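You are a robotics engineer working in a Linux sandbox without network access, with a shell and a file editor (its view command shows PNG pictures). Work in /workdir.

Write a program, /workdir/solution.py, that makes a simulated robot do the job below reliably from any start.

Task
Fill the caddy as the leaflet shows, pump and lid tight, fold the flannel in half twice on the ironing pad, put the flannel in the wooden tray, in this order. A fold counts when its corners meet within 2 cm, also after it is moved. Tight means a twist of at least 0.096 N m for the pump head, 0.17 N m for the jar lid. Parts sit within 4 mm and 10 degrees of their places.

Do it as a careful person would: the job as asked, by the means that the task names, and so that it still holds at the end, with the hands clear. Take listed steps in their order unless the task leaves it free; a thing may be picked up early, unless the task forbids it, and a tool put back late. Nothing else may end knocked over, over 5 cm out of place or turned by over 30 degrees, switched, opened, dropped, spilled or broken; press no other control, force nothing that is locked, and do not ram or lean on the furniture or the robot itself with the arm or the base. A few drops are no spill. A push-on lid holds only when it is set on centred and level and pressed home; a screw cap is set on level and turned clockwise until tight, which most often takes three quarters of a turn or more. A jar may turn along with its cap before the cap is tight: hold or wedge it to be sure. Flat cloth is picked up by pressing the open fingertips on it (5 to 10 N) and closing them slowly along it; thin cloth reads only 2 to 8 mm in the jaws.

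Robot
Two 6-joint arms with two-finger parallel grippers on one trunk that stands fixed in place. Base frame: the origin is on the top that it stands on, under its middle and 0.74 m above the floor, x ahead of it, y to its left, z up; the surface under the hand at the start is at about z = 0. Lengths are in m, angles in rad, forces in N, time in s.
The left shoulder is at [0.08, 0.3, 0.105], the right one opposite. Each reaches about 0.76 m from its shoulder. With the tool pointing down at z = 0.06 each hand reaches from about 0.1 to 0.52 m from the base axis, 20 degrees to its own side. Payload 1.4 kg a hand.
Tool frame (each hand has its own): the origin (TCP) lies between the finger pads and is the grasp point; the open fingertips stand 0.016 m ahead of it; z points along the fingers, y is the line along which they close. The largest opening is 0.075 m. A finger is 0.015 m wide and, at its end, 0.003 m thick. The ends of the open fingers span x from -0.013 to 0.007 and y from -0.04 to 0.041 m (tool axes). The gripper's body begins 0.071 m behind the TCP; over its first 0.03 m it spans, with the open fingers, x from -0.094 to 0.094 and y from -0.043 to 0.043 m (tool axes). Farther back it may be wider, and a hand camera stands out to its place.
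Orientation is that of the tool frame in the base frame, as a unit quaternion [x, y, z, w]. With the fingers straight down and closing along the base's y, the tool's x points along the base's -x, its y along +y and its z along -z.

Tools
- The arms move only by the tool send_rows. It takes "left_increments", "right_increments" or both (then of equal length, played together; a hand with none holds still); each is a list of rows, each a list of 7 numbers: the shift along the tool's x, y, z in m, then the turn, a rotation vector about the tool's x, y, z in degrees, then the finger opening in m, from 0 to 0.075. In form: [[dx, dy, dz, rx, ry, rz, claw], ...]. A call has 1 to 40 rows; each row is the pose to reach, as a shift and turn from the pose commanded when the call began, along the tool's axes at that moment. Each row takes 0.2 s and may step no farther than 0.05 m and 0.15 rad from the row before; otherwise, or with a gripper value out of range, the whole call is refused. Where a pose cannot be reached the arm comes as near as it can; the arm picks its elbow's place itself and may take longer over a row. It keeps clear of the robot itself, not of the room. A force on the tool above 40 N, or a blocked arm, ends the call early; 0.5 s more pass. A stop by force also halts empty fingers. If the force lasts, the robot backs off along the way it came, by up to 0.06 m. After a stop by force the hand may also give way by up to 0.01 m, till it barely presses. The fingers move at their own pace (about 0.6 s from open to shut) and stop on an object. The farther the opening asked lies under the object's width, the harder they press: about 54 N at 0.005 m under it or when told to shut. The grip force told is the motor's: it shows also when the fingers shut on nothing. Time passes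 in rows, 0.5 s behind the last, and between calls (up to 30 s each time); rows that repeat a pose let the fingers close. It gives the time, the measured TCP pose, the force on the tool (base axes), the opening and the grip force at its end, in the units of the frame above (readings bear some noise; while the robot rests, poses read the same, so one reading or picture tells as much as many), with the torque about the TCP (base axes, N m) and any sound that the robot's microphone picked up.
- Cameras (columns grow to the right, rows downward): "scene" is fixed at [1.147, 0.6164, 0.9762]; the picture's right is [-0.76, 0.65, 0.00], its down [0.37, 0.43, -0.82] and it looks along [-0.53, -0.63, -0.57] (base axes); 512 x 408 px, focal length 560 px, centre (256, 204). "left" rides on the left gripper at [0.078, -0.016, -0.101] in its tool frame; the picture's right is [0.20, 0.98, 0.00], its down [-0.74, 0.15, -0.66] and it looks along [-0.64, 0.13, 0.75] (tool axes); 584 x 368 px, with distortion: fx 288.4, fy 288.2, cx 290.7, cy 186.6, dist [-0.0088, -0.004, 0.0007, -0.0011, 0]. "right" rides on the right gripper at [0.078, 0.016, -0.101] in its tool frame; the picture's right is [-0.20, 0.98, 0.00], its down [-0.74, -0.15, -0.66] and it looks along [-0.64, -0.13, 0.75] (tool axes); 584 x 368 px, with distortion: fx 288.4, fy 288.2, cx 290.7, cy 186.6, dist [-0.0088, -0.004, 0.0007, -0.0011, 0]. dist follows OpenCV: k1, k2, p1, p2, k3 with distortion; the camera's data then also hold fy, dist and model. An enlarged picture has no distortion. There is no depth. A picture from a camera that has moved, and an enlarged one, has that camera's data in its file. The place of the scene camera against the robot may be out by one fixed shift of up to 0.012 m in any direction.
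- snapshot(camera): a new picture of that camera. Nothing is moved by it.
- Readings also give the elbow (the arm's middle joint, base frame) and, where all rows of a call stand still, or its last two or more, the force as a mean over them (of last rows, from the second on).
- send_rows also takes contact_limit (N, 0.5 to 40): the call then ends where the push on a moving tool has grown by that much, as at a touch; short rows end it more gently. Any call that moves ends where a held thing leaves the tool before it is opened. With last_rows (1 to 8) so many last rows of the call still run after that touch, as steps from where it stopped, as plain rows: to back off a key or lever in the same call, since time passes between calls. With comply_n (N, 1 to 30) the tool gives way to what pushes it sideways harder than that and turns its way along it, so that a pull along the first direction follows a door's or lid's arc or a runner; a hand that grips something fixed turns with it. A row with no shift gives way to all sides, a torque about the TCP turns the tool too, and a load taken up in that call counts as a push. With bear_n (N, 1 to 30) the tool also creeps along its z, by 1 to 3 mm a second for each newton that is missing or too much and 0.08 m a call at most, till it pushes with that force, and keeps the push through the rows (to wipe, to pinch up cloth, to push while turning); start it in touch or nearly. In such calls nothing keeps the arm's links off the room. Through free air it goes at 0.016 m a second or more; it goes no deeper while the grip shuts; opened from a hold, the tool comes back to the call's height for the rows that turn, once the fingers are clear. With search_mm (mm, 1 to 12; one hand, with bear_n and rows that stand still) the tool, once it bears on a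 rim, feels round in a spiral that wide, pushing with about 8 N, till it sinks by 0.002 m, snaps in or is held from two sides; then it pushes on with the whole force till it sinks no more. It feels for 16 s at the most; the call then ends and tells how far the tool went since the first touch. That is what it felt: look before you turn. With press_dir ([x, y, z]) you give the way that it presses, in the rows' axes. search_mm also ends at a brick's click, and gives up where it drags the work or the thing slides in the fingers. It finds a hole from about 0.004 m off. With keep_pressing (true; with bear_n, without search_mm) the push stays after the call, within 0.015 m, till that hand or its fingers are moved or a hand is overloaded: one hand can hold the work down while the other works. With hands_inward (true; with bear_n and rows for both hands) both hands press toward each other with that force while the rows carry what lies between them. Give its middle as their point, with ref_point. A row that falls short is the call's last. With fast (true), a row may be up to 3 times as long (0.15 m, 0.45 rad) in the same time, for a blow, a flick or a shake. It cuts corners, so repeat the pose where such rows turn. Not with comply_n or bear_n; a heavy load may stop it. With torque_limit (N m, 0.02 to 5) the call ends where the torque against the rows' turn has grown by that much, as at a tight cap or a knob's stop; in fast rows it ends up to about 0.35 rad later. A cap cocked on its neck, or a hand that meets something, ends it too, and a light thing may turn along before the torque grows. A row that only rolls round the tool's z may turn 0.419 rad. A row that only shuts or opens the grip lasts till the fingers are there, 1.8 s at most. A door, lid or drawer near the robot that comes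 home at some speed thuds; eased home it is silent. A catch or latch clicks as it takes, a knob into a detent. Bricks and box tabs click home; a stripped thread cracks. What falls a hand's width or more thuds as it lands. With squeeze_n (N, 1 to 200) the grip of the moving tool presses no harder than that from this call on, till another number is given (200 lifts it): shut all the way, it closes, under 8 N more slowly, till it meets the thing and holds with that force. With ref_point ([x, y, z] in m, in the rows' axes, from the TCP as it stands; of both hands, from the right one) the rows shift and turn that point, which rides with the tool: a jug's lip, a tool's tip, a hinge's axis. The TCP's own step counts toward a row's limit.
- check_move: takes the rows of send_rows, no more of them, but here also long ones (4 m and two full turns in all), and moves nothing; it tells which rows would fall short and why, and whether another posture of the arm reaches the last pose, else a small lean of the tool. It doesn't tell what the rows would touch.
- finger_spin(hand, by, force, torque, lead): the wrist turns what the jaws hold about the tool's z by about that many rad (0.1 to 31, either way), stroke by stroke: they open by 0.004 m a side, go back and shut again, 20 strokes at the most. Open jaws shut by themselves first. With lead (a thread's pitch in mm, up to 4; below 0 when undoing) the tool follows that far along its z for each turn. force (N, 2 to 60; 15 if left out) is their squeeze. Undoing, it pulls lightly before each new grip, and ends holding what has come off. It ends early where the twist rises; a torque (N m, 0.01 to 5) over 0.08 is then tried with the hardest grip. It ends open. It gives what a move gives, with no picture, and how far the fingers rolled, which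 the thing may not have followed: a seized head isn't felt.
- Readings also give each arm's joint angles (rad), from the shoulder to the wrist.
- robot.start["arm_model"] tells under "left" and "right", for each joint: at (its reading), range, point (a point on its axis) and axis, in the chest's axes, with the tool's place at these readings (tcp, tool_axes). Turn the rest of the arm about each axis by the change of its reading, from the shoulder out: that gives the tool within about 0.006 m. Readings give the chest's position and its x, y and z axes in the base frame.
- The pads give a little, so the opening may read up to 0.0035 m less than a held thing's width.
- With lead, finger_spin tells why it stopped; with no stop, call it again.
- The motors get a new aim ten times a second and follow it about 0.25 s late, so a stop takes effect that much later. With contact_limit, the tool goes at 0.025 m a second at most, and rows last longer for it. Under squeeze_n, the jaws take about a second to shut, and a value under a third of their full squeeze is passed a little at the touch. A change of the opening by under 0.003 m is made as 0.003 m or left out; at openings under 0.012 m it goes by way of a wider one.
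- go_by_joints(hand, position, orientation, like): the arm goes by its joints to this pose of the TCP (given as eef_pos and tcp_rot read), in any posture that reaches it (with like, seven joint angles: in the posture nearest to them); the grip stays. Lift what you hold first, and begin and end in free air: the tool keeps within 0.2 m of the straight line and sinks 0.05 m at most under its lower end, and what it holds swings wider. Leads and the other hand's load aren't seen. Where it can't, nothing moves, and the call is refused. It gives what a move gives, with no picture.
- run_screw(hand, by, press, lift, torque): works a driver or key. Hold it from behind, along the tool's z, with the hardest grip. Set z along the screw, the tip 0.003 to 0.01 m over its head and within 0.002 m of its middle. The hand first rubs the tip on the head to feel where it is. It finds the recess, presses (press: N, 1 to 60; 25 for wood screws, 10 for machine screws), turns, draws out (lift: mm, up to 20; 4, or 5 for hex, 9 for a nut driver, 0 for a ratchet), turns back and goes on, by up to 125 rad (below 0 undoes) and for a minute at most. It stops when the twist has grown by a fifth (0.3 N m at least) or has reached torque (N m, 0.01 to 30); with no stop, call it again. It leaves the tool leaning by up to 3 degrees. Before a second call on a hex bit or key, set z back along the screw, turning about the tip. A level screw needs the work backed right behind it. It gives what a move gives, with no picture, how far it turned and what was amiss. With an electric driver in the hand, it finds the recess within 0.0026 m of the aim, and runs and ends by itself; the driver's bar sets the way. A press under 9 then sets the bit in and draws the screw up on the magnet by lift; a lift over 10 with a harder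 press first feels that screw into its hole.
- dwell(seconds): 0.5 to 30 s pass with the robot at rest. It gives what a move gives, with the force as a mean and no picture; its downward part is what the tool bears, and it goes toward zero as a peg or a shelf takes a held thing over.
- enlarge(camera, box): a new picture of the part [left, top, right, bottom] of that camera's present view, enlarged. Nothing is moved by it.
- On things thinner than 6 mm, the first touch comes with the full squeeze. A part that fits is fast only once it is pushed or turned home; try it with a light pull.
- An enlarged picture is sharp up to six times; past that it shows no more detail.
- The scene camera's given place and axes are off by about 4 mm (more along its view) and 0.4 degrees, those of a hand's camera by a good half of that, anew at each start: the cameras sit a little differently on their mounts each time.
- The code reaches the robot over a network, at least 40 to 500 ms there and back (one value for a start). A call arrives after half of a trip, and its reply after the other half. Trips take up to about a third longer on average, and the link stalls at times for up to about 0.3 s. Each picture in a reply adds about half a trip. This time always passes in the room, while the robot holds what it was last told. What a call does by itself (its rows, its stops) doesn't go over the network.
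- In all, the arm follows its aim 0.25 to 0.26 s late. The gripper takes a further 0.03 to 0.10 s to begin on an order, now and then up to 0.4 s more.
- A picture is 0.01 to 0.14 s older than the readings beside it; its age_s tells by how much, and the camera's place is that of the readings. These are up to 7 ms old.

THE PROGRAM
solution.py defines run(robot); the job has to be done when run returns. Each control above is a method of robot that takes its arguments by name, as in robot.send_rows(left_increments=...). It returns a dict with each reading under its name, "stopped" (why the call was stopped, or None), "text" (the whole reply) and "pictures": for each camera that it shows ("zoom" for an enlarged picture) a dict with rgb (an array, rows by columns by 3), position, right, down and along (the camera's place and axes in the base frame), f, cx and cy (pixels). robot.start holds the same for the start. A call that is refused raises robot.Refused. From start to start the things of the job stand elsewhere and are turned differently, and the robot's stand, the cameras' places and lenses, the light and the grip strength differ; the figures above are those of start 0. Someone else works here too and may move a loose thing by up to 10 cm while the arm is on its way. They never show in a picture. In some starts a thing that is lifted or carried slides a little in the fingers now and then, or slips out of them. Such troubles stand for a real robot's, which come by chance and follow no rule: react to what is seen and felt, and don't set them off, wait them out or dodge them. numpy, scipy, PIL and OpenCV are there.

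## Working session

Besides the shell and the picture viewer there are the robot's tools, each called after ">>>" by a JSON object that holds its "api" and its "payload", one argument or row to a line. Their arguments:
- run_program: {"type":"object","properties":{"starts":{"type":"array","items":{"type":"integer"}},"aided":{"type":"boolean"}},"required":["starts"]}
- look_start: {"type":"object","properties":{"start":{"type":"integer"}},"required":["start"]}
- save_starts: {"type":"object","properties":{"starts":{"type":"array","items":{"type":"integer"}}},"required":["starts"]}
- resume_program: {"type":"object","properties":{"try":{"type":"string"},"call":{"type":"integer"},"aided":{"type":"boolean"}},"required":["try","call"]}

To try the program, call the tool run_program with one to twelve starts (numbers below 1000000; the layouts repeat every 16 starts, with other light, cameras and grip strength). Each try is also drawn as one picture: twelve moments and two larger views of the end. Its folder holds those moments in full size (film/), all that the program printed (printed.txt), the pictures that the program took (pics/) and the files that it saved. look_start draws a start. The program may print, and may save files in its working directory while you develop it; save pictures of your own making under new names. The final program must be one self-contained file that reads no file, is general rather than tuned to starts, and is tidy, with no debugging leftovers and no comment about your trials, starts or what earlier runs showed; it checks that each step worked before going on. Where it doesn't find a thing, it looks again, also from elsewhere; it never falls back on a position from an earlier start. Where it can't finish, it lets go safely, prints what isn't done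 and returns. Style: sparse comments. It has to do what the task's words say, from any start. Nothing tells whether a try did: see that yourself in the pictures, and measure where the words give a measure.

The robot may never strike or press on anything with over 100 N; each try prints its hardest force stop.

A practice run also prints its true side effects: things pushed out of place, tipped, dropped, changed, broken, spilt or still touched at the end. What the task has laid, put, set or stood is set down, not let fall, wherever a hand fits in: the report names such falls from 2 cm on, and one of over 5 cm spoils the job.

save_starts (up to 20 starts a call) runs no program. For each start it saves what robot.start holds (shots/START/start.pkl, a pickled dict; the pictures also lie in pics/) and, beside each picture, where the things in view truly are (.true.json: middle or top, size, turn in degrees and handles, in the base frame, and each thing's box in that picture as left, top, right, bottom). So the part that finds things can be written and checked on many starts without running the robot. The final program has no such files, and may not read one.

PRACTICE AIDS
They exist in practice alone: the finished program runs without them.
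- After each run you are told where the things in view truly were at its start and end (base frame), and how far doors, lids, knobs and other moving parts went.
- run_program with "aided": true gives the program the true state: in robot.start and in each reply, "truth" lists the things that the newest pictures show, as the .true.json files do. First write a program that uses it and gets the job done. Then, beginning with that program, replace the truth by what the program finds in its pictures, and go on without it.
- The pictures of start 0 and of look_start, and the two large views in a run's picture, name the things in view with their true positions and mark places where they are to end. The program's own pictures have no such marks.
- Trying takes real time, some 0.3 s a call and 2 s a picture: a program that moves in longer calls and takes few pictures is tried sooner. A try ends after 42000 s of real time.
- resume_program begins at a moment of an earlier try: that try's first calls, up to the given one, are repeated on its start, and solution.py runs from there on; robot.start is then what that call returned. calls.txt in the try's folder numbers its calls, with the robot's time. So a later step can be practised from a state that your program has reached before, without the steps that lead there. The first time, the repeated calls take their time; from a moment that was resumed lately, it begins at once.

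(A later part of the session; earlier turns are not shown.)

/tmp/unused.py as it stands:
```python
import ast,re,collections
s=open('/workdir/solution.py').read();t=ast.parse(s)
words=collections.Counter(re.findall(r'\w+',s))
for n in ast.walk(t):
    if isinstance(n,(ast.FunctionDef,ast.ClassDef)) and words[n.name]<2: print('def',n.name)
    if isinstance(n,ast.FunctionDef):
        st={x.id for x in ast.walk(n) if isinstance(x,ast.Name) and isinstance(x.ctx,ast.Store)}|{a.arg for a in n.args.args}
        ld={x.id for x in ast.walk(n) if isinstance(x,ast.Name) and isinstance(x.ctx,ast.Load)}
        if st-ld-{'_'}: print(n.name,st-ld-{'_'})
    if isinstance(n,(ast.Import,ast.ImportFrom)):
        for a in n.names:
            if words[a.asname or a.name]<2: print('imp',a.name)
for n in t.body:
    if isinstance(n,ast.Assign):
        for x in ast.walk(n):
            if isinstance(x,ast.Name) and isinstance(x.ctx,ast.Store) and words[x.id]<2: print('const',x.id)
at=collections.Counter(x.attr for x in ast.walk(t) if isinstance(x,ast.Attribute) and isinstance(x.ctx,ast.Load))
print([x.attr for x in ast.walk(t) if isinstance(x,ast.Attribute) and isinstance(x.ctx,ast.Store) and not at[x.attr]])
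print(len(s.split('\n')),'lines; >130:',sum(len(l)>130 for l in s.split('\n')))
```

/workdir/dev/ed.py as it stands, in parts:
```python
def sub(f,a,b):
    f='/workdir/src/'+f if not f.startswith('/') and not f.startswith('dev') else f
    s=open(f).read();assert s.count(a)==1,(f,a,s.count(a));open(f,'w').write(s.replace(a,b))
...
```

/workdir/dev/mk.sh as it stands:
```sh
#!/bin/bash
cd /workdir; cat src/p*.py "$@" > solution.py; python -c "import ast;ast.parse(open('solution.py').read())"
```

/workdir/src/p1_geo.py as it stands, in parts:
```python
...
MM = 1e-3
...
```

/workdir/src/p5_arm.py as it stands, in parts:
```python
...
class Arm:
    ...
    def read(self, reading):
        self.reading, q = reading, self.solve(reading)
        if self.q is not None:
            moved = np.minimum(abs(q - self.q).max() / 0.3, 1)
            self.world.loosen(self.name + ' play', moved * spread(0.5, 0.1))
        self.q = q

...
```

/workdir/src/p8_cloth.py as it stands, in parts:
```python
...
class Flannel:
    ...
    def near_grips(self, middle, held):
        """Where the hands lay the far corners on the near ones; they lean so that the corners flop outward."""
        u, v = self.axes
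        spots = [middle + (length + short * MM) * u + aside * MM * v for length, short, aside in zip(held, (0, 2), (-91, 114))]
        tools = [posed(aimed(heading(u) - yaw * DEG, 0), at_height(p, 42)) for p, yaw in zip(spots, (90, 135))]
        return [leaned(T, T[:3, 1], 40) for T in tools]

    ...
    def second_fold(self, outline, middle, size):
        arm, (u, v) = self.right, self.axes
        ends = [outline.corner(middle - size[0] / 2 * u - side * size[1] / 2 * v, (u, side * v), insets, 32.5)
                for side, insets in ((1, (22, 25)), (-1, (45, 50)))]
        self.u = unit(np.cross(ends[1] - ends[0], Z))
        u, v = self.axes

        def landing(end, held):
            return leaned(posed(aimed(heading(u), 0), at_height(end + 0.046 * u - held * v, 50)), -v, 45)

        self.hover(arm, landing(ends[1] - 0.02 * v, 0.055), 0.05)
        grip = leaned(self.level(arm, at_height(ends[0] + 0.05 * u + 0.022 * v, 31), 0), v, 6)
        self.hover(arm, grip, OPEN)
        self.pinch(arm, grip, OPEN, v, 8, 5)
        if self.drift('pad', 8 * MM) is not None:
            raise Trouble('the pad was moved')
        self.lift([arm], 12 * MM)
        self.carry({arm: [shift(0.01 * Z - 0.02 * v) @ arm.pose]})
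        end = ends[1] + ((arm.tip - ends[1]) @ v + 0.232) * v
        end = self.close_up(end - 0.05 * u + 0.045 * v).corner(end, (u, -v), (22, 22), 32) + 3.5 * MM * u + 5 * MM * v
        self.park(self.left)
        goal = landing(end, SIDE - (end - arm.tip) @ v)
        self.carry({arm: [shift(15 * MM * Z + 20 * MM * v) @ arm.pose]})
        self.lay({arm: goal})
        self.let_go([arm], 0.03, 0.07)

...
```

```bash
cd /workdir; cp -r src src_bak_051; python - <<'E'
exec(open('/workdir/dev/ed.py').read())
sub('src/p8_cloth.py','zip(held, (0, 2), (-91, 114))','zip(held, (2, -1), (-92, 113))')
sub('src/p8_cloth.py','(22, 22), 32) + 3.5 * MM * u + 5 * MM * v','(22, 22), 32) + MM * u + 5 * MM * v')
E
cat dev/ed.py; cat src/p7_job.py src/p9_run.py
```

```text
def sub(f,a,b):
    f='/workdir/src/'+f if not f.startswith('/') and not f.startswith('dev') else f
    s=open(f).read();assert s.count(a)==1,(f,a,s.count(a));open(f,'w').write(s.replace(a,b))
def between(f,a,b,new):
    f='/workdir/src/'+f if not f.startswith('dev') else f
    s=open(f).read();assert s.count(a)==1,(a,s.count(a));i=s.index(a);j=s.index(b,i+1) if b else len(s);open(f,'w').write(s[:i]+new+s[j:])
# ---------------------------------------------------------------- the caddy

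PITCHES = np.arange(0, 61, 7.5) * DEG
APPROACH = 45 * MM
GOOD_GAP = 8 * MM
Grip = namedtuple('Grip', 'merit tool way pitch side width')
# A cap sinks on its thread over that angle; the push keeps its vessel from turning along before the twist is reached.
Cap = namedtuple('Cap', 'angle sink push twist')
CAPS = {'pump': Cap(720 * DEG, 7 * MM, 22, 0.096), 'lid': Cap(540 * DEG, 5.5 * MM, 36, 0.17)}


def grip_on(height, yaw, pitch):
    """The tool, in a part's frame, with the fingertips at a height over its foot."""
    return shift(np.multiply.outer(height + 5 * np.cos(pitch) + 6 * np.sin(pitch), MM * Z)) @ aimed(yaw, pitch) @ shift(-TIP)


def lift_of(name):
    return (57 if name == 'pump' else 15) * MM


class Caddy:
    """Takes the parts to their places with one hand."""

    def __init__(self, world, eyes, arm):
        self.world, self.eyes, self.arm = world, eyes, arm

    def views(self, focus=None):
        close = self.eyes.bench() if focus is None else self.eyes.around(focus, 0.06)
        return [self.eyes.hand(self.arm), close]

    def look(self, focus=None, touched=None):
        return self.eyes.look(self.views(focus), touched)

    def vantages(self):
        middle = place_of(self.world['caddy']) * [1, 1, 0]
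        for x, y, z, yaw in ((0.08, 0.33, 0.18, -55), (0.06, 0.1, 0.19, -30), (0.15, 0.18, 0.19, -70), (0.05, 0, 0.18, -15)):
            poses = shift(middle + (x, y, z)) @ aimed(yaw * DEG, PITCHES)
            able = self.arm.clearance(poses, OPEN) > MARGIN
            if able.any():
                yield poses[able.argmax()]

    def survey(self):
        world, eyes, arm = self.world, self.eyes, self.arm
        eyes.find_caddy()
        for each in world.arms.values():
            eyes.find_fingers(each, View(each.reply['pictures'][each.name], each.lens))
        views = [eyes.bench(), View(arm.reply['pictures'][arm.name], arm.lens)]
        world.fit(views, world.align(views[1]))
        eyes.find_furniture(eyes.whole)
        eyes.find_parts(views[:1])
        world.fit(views + [eyes.whole])
        self.find_missing()

    def find_missing(self):
        world, eyes, arm = self.world, self.eyes, self.arm
        for pose in self.vantages():
            arm.go(pose)
            views = [eyes.bench(), eyes.hand(arm)]
            eyes.look(views)
            eyes.forget_doubtful(views)
            whole = eyes.scene()
            eyes.find_furniture(whole, views[1])
            eyes.find_parts(views)
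            eyes.find_parts(views[:1])
            eyes.look(views + [whole])
            if all(name in world.things for name in LOOSE):
                return
        raise Trouble('not found: ' + ', '.join(name for name in LOOSE if name not in world.things))

    def best_grip(self, name, poses, pitch, side, spare, lift):
        """Over a part's poses and the turns that make no difference, the grip that has most room."""
        part, period = PARTS[name], SHAPES[name].period % (2 * np.pi)
        yaws = np.arange(0, 2 * np.pi - 0.01, period or 7.5 * DEG) + (1 - side) * np.pi / 2
        tools = (poses.reshape(-1, 1, 4, 4) @ grip_on(part.grip, yaws, pitch)).reshape(-1, 4, 4)
        if name == 'pump' and self.world.parent[name] == 'block':
            tools = tools[nozzle_gap(inv(poses) @ tools) > 3 * MM]
        return self.best_of(name, tools, pitch, side, min(part.widths[side] * MM + 2 * spare, OPEN), lift)

    def best_of(self, name, tools, pitch, side, width, lift):
        allow = {name: 1, PARTS[name].base: 4 * MM}
        room = self.arm.joints(raised(tools[:, None], np.array([0, lift])))[1].min(1)
        able = np.flatnonzero(room > 0.05)
        if not len(able):
            return Grip(-1, None, None, pitch, side, width)
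        near = self.arm.clearance(raised(tools[able], 4 * MM), width, allow)
        order = np.argsort(-np.minimum(near, GOOD_GAP) - 0.1 * near - 6 * MM * np.minimum(room[able], 0.4))[:6]
        near, tools, room = near[order], tools[able[order]], room[able[order]]
        ways = unit(Z - np.array([0, 0.7, 9])[:, None] * tools[:, None, :3, 2])
        steps = shift(ways[:, :, None] * APPROACH * np.array([[0.4], [0.7], [1]])) @ tools[:, None, None]
        gaps = np.minimum(self.arm.clearance(steps, width, allow).min(-1), near[:, None])
        room = np.minimum(room, 0.4)[:, None] + 4 * np.minimum(self.arm.joints(steps)[1].min(-1) - 0.08, 0)
        merit = np.minimum(gaps, GOOD_GAP) + 0.1 * gaps + (6 * room - 3 * pitch - [0, 0.2, 0.4]) * MM
        i, j = np.unravel_index(merit.argmax(), merit.shape)
        return Grip(merit[i, j], tools[i], ways[i, j], pitch, side, width)

    def taking(self, name, poses, pitch, side):
        return self.best_grip(name, poses, pitch, side, 6 * MM, lift_of(name))

    def leaving(self, name, poses, pitch, side):
        return self.best_grip(name, poses, pitch, side, 3.5 * MM, (PARTS[name].depth + 22) * MM)

    def seat(self, name):
        T = self.world[PARTS[name].base] @ seat_of(name)
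        return upright(T)

    def plan(self, name):
        """The grip to take a part with, and the spot to set it down on first if no grip gets it home."""
        kinds = [(pitch, side) for side in range(len(PARTS[name].widths)) for pitch in PITCHES]
        takes = [self.taking(name, upright(self.world[name]), *kind) for kind in kinds]
        leaves = [self.leaving(name, self.seat(name), *kind) for kind in kinds]
        take, leave = max(zip(takes, leaves), key=lambda pair: sum(np.sort([grip.merit for grip in pair]) * (1, 0.2)))
        direct = min(take.merit, leave.merit)
        if direct < 4 * MM:
            for skew in (0, 10 * DEG, 18 * DEG):
                if skew and SHAPES[name].period == np.pi:
                    turned = upright(self.world[name]) @ turn(Z, np.array([-skew, skew]))
                    takes += [self.best_grip(name, turned, *kind, 9 * MM, 15 * MM) for kind in kinds]
                first = max(takes, key=lambda grip: grip.merit)
                if first.merit > 6 * MM:
                    break
            merit, spot = self.spot(name, first, [grip for grip in leaves if grip.merit > max(direct + MM, 0)])
            if min(merit, first.merit) > max(direct + MM, 0):
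                return first, spot
        if direct < 0:
            raise Trouble('there is no room to handle the ' + name)
        return take, None

    def spot(self, name, first, seconds):
        """A free spot among the parts where one grip can be changed for another."""
        spots = shift(RANDOM.uniform((0.08, -0.17, 0), (0.26, 0.17, 0), (2500, 3))) @ upright(self.world['caddy'])
        spots = spots @ turn(Z, RANDOM.uniform(0, np.pi, len(spots)))
        footprint = SHAPES[name].skin[::4] * [1, 1, 0] + 15 * MM * Z
        spots = spots[self.world.distance(carry(spots, footprint), {name: 1}).min(1) > 9 * MM]
        best = -1, None
        for second in seconds:
            yaws = np.pi * np.arange(2) + (1 - second.side) * np.pi / 2
            tools = raised(spots[:, None] @ grip_on(PARTS[name].grip, yaws, second.pitch), APPROACH)
            for T in spots[self.arm.joints(tools)[1].max(1) > 0.05][:30]:
                merit = second.merit + 3 * MM
                for grip in (second, first):
                    merit = min(merit, self.taking(name, T, grip.pitch, grip.side).merit) if merit > best[0] else merit
                best = (merit, T) if merit > best[0] else best
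        return best

    def grasp(self, name, grip):
        """Closes the fingers on the part, unless it turns out to stand elsewhere."""
        world, arm, part = self.world, self.arm, PARTS[name]
        hold = inv(upright(world[name])) @ grip.tool

        def tools(*away):
            return shift(np.outer(away, grip.way) * MM) @ upright(world[name]) @ hold

        def high():
            return (arm.tip - tips(tools(0)[0])) @ grip.way

        arm.claw = grip.width
        arm.go(shift(APPROACH * grip.way) @ grip.tool)
        if self.look():
            return False
        stroke = arm.stroke(tools(13)[0], grip.way)
        tried = not self.look(world[name])
        if tried:
            for away in (1, 0, 0, 0):
                stroke(tools(away)[0])
                if abs(high()) < 2 * MM:
                    break
            if abs(high()) < 3 * MM:
                arm.jaws(0, part.squeeze)
        if not part.widths[grip.side] * MM - 5 * MM < arm.width < grip.width - 7 * MM:
            arm.jaws(grip.width)
            self.withdraw(name)
            if name not in self.look() and tried and name in LOOSE and not world.parent[name]:
                world.forget(name)
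                self.find_missing()
            return False
        held = inv(arm.pose) @ world[name]
        skew = wrap(np.arctan2(held[1, 1], held[1, 0]), np.pi / 2) * (SHAPES[name].period == np.pi)
        held = held @ turn(Z, 0.7 * skew)
        held[1, 3] -= carry(held, part.grip * MM * Z[None])[0, 1]
        world.set(name, held, spread(1, (1, 1, 1 + abs(skew) / DEG / 2)), arm.name)
        arm.held = name
        return True

    def holding(self, T):
        """The tool poses that put the held part at T."""
        return T @ inv(self.world.value[self.arm.held])

    def bring(self, part, target):
        """Carries the held part to its target and lowers it until it rests there."""
        arm = self.arm

        def over(height):
            return self.holding(raised(target(), height * MM))

        for _ in range(3):
            arm.go(over(part.depth + 19))
            if not self.look():
                break
        if part.depth > part.rim:
            stroke = arm.stroke(over(part.depth + 9))
            self.look(target())
            stroke(over(part.depth + 6))
            arm.drive(arm.joints(paced(straight(arm.pose, over(part.rim + 14)), 8 * MM))[0] + arm.lag, True)
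        for _ in range(4):
            if arm.clearance(over(part.rim + 4), arm.width, {part.base: 1}) < -4 * MM:
                break
            stroke = arm.stroke(over(part.rim + 9))
            self.look(target())
            stroke(over(part.rim + 4))
            if self.lower(part, target):
                return
            arm.glide(raised(arm.pose, 8 * MM), 4 * MM, 0)
        raise Trouble('the %s does not go into its place' % arm.held)

    def lower(self, part, target):
        """Presses the held part down; where it stays on the rim, rolls it round there until it drops in."""
        world, arm, hold = self.world, self.arm, self.world.value[self.arm.held]

        def height():
            return (inv(target()) @ world[arm.held])[2, 3] / MM

        def pivoted():
            return tilt_of(inv(hold) @ world.value[arm.held]) > 7 * DEG

        def press(T, forces, lag=0):
            path = raised(T, np.linspace(0, min(target()[2, 3] - T[2, 3], 0), len(forces)))
            arm.bear(self.holding(path), place_of(target()), down(forces), lag)

        press(raised(target(), (part.rim + 2) * MM), (0, 0.5, 1, 2, 3, 3), arm.lag)
        for lean in (7, 9, 5, None):
            if not part.rim or height() < part.rim - min(0.55 * part.rim, 3.5 if lean else 2):
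                press(upright(world[arm.held]), (3, 4, 4, 4, 2, 0))
                self.look(target(), 'caddy')
                most = max(2.8, 0 if lean else part.rim - 2) if part.base else 8
                if height() < most and tilt_of(world[arm.held]) < 5 * DEG:
                    return True
            if not (part.rim and lean) or pivoted():
                return False
            self.stir(part, target, lean * DEG)
            self.look(target(), 'caddy')
            if pivoted():
                return False

    def tipped(self, part, target, ways, leans):
        """The tool poses that tip the held part toward these ways on the rim, as far as there is room."""
        arm, T = self.arm, raised(target(), part.rim * MM)
        shares = np.linspace(0, 1, 5)[:, None, None]

        def poses(turns):
            return self.holding(shift(place_of(T)) @ small(np.concatenate([0 * turns, turns], -1)) @ turn(Z, yaw_of(T)))

        turns = np.cross(Z, ways) * leans[:, None]
        gaps = arm.clearance(raised(poses(shares * turns), 4 * MM), arm.width, {part.base: 1})
        share = (np.cumprod(gaps > min(gaps[0, 0] - MM, 2 * MM), 0).sum(0) - 1) / 4
        share = (share + 0.25 * abs(np.subtract.outer(np.arange(len(share)), np.arange(len(share))))).min(1)
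        return poses(share[:, None] * turns)

    def stir(self, part, target, lean):
        """Rolls the held part round on the rim, pushing it so that its low side catches in the opening or on the neck."""
        ways = turn(Z, RANDOM.uniform(0, 7) + 0.4 * np.arange(34))[:, :3, 0]
        size = np.interp(np.arange(34), (-1, 3, 20, 31), (0, 1, 1, 0))
        push = -2.2 if self.arm.held in ('pump', 'lid', 'shade') else 2.2
        forces = push * np.sqrt(size)[:, None] * ways + down([4.5] * 32 + [3, 1])
        self.arm.bear(raised(self.tipped(part, target, ways, lean * size), -2 * MM), place_of(target()) + part.rim * MM * Z, forces)

    def release(self, grip, T, base):
        """Lets go of the part, which now stands at T, and draws the hand back."""
        name, self.arm.held = self.arm.held, None
        self.arm.jaws(grip.width)
        self.world.put(name, T, spread((1, 1, 0.5), (0.5, 0.5, 2)) if base else spread((2, 2, 0.03), (0.02, 0.02, 3)), base)
        self.withdraw(name)

    def withdraw(self, name):
        T = self.arm.pose
        way = self.best_of(name, T[None], 0, 0, self.arm.width, 0).way
        move({self.arm: [shift(APPROACH * (-T[:3, 2] if way is None else way)) @ T]}, 10 * MM)

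    def twist(self, angle, push):
        """Turns the held cap clockwise while bearing down on it; tells the twist that it took, or None if stopped."""
        world, arm = self.world, self.arm
        cap = world[arm.held]
        axis = shift(place_of(self.seat(arm.held)) * [1, 1, 0] + cap[2, 3] * Z) @ turn(Z, yaw_of(cap))
        ramp = np.linspace(0, 1, 4 + int(push / 4))[1:]
        path = paced(self.holding(axis @ turn(Z, np.linspace(0, -angle, 200))), angle=0.085)
        start = self.holding(cap @ small(np.outer(ramp, between(cap, axis))))
        point = place_of(axis) + (PARTS[arm.held].grip + 8) * MM * Z
        if not arm.bear(np.vstack([start, path]), point, down(push * np.r_[ramp, np.ones(len(path))])):
            return None
        twist = arm.reply[arm.name + '_torque'][2]
        self.ease_off(point, push * (1 - ramp))
        return twist

    def ease_off(self, point, pushes):
        """Takes the push off; its first steps show whether an overload has not ended it already."""
        arm, pose = self.arm, self.arm.pose
        if pushes[0] > 15:
            arm.bear(np.array([pose] * 2), point, down(pushes[:2]))
            pushes = pushes[2:]
            if arm.reply[arm.name + '_wrist_force'][2] < 0.35 * pushes[0]:
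                arm.command, pushes = arm.reading, np.zeros(2)
        arm.bear(np.array([pose] * len(pushes)), point, down(pushes))

    def screw(self, name, angle, grip):
        """Turns the held cap stroke by stroke till it is tight."""
        cap = CAPS[name]
        turned, best, push = 0, 0, cap.push
        for _ in range(24):
            if grip:
                firm = turned + angle > 0.9 * cap.angle and angle > 50 * DEG
                twist = self.twist(angle, push if firm else 8)
                if twist is None:
                    push *= 0.9
                else:
                    turned += angle
                    best = max(best, twist) if firm and turned > cap.angle else best
                self.leave_cap(name, grip, turned / cap.angle)
                if turned > 1.1 * cap.angle + 60 * DEG and best > cap.twist + 0.04:
                    return
            angle, grip = self.take_cap(name)
        raise Trouble('the %s does not get tight' % name)

    def point_nozzle(self):
        """Turns the bottle by its tight pump till the nozzle points ahead, if three strokes can do it."""
        def askew():
            return (yaw_of(inv(self.world['caddy']) @ self.world['pump']) + 8 * DEG) % (2 * np.pi) - 8 * DEG

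        for strokes in (3, 2, 1):
            if 8 * DEG < askew() < strokes * 150 * DEG:
                angle, grip = self.take_cap('pump')
                if grip:
                    self.twist(min(angle, askew()), 8)
                    self.leave_cap('pump', grip, 1)

    def take_cap(self, name):
        """Takes hold of a seated cap; gives the angle that it can be turned by, and the grip, or None."""
        angle, grip = self.sweep(name, PITCHES[1:7])
        if angle < 20 * DEG:
            angle, grip = self.sweep(name, PITCHES[1:], give=2.5 * MM)
        with suppress(Trouble):
            if grip and self.grasp(name, grip):
                return angle, grip
        self.look(self.world[name])
        return 0, None

    def leave_cap(self, name, grip, share):
        """Lets go of a cap that is screwed on by that share of its thread."""
        T = raised(self.seat(name), -CAPS[name].sink * min(share, 1))
        self.release(grip, shift(place_of(T)) @ turn(Z, yaw_of(self.world[name])), PARTS[name].base)
        if name == 'pump' and share >= 1:
            move({self.arm: [raised(self.arm.pose, 30 * MM)]})
        self.look(touched='caddy')
        if name == 'pump' and share >= 1:
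            self.eyes.find_nozzle(self.views(self.world[name]))

    def sweep(self, name, pitches, gripped=False, give=0):
        """The grip on a seated cap from which the hand can turn it farthest, and how far."""
        T, yaws = shift(place_of(self.seat(name))), np.arange(-180, 180, 5) * DEG
        width, best = (70 if name == 'pump' else 62) * MM, (0, None)
        for pitch in pitches:
            tools = T @ grip_on(PARTS[name].grip, yaws, pitch)
            gap = self.arm.clearance(tools, width, {name: 1, PARTS[name].base: 4 * MM})
            clear = (gap > 5 * MM - give) & (self.arm.joints(raised(tools, 4 * MM))[1] > 0.06)
            free = nozzle_gap(inv(self.world[name]) @ tools) > 3 * MM - give if name == 'pump' and not gripped else clear
            lift = (PARTS[name].depth + 22) * MM if gripped else 0
            for i in sorted(np.flatnonzero(clear & free), key=lambda i: -np.argmin(clear[i::-1])):
                angle = 5 * DEG * (np.argmin(clear[i::-1]) - 1)
                grip = self.best_of(name, tools[i:i + 1], pitch, 0, width, lift) if angle > best[0] else None
                if grip and grip.merit > 4 * MM - give:
                    best = angle, grip
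        return best

    def facing(self, name, place, grip):
        """The target for the held part, turned about its axis to suit the grip."""
        spin = yaw_of(inv(place()) @ grip.tool @ self.world.value[name])
        spin -= wrap(spin, np.pi) * (SHAPES[name].period == np.pi)
        return lambda: place() @ turn(Z, spin)

    def set_down(self, name, take, spot):
        """Puts the held part on a free spot of the table, or the pump back into its block."""
        leave = self.leaving(name, spot, take.pitch, take.side)
        leave = take if leave.tool is None else leave
        target = self.facing(name, lambda: spot, leave)
        self.bring(PARTS[name]._replace(base=None, depth=50 * (name == 'pump'), rim=0), target)
        self.release(leave, target(), 'block' if name == 'pump' else None)

    def put_in(self, name, take):
        """Puts the held part in its place; tells whether it is seen to sit there."""
        part = PARTS[name]
        angle, leave = self.sweep(name, [take.pitch], True) if name in CAPS else (0, None)
        leave = leave or self.leaving(name, self.seat(name), take.pitch, take.side)
        target = self.facing(name, lambda: self.seat(name), leave)
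        try:
            self.bring(part, target)
        except Trouble:
            if name == 'pump' and norm(place_of(inv(target()) @ self.world[name])) < 40 * MM:
                self.release(leave, self.world[name], part.base)
            raise
        if name in CAPS:
            self.screw(name, angle, leave)
            if name == 'pump':
                self.point_nozzle()
        else:
            self.release(leave, target(), part.base)
            self.look(target(), name)
        off = inv(target()) @ self.world[name]
        if name not in CAPS and max(norm(place_of(off)), off[2, 3] + 0.03 * tilt_of(off)) > 3.3 * MM:
            return False
        level = shift(place_of(off) * [1, 1, name in CAPS]) @ turn(Z, yaw_of(off))
        self.world.put(name, target() @ level, spread((0.7, 0.7, 0.15), (0.2, 0.2, 2)), part.base)
        return True

    def find_lost(self, name):
        """Looks for a part that has left the hand, in its place if it was near that, else on the table."""
        world, arm = self.world, self.arm
        arm.held, seat = None, self.seat(name)
        near = norm(place_of(world[name]) - place_of(seat)) < 30 * MM
        world.put(name, shift(place_of(seat)) @ turn(Z, yaw_of(world[name])), spread(2, 3), PARTS[name].base)
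        arm.jaws(min(PARTS[name].widths[0] * MM + 8 * MM, OPEN))
        move({arm: [raised(arm.pose, 0.05)]})
        arm.jaws(OPEN)
        views = self.views(seat)
        self.eyes.look(views)
        if not near or self.eyes.agreement(views, [name])[0] < 0.55:
            world.forget(name)
            self.find_missing()

    def give_up(self):
        """Lowers a part that is still in the hand till it stands on something, and lets it go."""
        arm, name = self.arm, self.arm.held
        if name:
            arm.held, T = None, self.world[name]
            heights = np.linspace(0, -T[2, 3], 4 + int(T[2, 3] / (8 * MM)))
            arm.drive(arm.joints(raised(arm.pose, heights))[0], True)
            self.world.put(name, self.world[name], spread(3, 5))
            arm.jaws(min(arm.width + 8 * MM, OPEN))
            self.withdraw(name)

    def install(self, name):
        """Takes a part to its place, by way of a free spot where the grip has to be changed."""
        world, arm, reason = self.world, self.arm, 'the %s does not stay in its place' % name
        origin = upright(world[name])
        for _ in range(8):
            try:
                take, spot = self.plan(name)
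                if not self.grasp(name, take):
                    continue
                if name == 'pump' or world[name][2, 3] < 3 * MM:
                    origin = shift(place_of(world[name]) * [1, 1, name == 'pump']) @ turn(Z, yaw_of(world[name]))
                arm.glide(raised(arm.pose, lift_of(name)), 15 * MM)
                if spot is not None:
                    self.set_down(name, take, spot)
                    self.look(spot)
                elif self.put_in(name, take):
                    return
            except Trouble as error:
                reason = str(error)
                if isinstance(error, Slip):
                    self.find_lost(name)
                elif name in CAPS and world.parent[name] == PARTS[name].base:
                    break
                elif arm.held:
                    self.set_down(name, take, origin)
                self.look()
        raise Trouble(reason)


def nozzle_gap(tools):
    """How far fingers that hold the pump's collar, at these poses in its frame, keep off its nozzle."""
    P = carry(inv(tools), np.linspace(12, 28, 5)[:, None] * MM * X + 35.5 * MM * Z) / MM
    P[..., 1] = abs(P[..., 1]) - 15.3
    return np.min([convex(piece)(P) for piece in FINGER], axis=(0, 2)) * MM - 3 * MM


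def run(robot):
    world = Map()
    eyes = Eyes(robot, world)
    right, left = Arm(robot, 'right', world), Arm(robot, 'left', world)
    caddy, flannel = Caddy(world, eyes, right), Flannel(world, eyes, right, left)
    undone = []

    def attempt(what, step, *args):
        try:
            step(*args)
            return True
        except Exception as error:
            undone.append(what)
            print('Not done: %s (%s).' % (what, error))
            with suppress(Exception):
                caddy.give_up()
                flannel.give_up()

    if attempt('the whole job', caddy.survey):
        for name, part in PARTS.items():
            if 'the ' + part.base in undone:
                undone.append('the ' + name)
                print('Not done: the %s (its base is missing).' % name)
            else:
                attempt('the ' + name, caddy.install, name)
        attempt('the flannel', flannel.finish)
    attempt('clearing the hands', flannel.stand_clear)Traceback (most recent call last):
  File "<stdin>", line 2, in <module>
  File "<string>", line 3, in sub
FileNotFoundError: [Errno 2] No such file or directory: '/workdir/src/src/p8_cloth.py'
```

```bash
cd /workdir; python - <<'E'
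exec(open('/workdir/dev/ed.py').read())
sub('p8_cloth.py','zip(held, (0, 2), (-91, 114))','zip(held, (2, -1), (-92, 113))')
sub('p8_cloth.py','(22, 22), 32) + 3.5 * MM * u + 5 * MM * v','(22, 22), 32) + MM * u + 5 * MM * v')
E
dev/mk.sh; python /tmp/unused.py; awk 'length>140' solution.py | wc -l; timeout 500 python dev/sim.py 0 2>&1 | tail -5; dev/mk.sh; diff <(cat src/p*.py) solution.py && echo same
```

```text
def __getitem__
pinch {'self'}
[]
2304 lines; >130: 8
0
    left tray room 1.07 gap 7 [ 0.2846 -0.1045  0.0451] ('157 hand post', array([-49.,  26.,  86.,  38.,  22., -57.]))
    right tray room 0.47 gap 8 [ 0.3177 -0.192   0.0384] ('24 hand piece4', array([  3.,   4., 112.,  64., -18.,  91.]))
    left tray room 0.46 gap 1 [0.2105 0.1216 0.0286] ('190 hand post', array([-15.,  -5., 135.,  36.,  49., -19.]))
    left tray room 0.48 gap 5 [0.2125 0.1601 0.1004] ('196 hand post', array([-13.,  -7., 134.,  41.,  49., -16.]))
   sim 148 s, cpu 1
same
```

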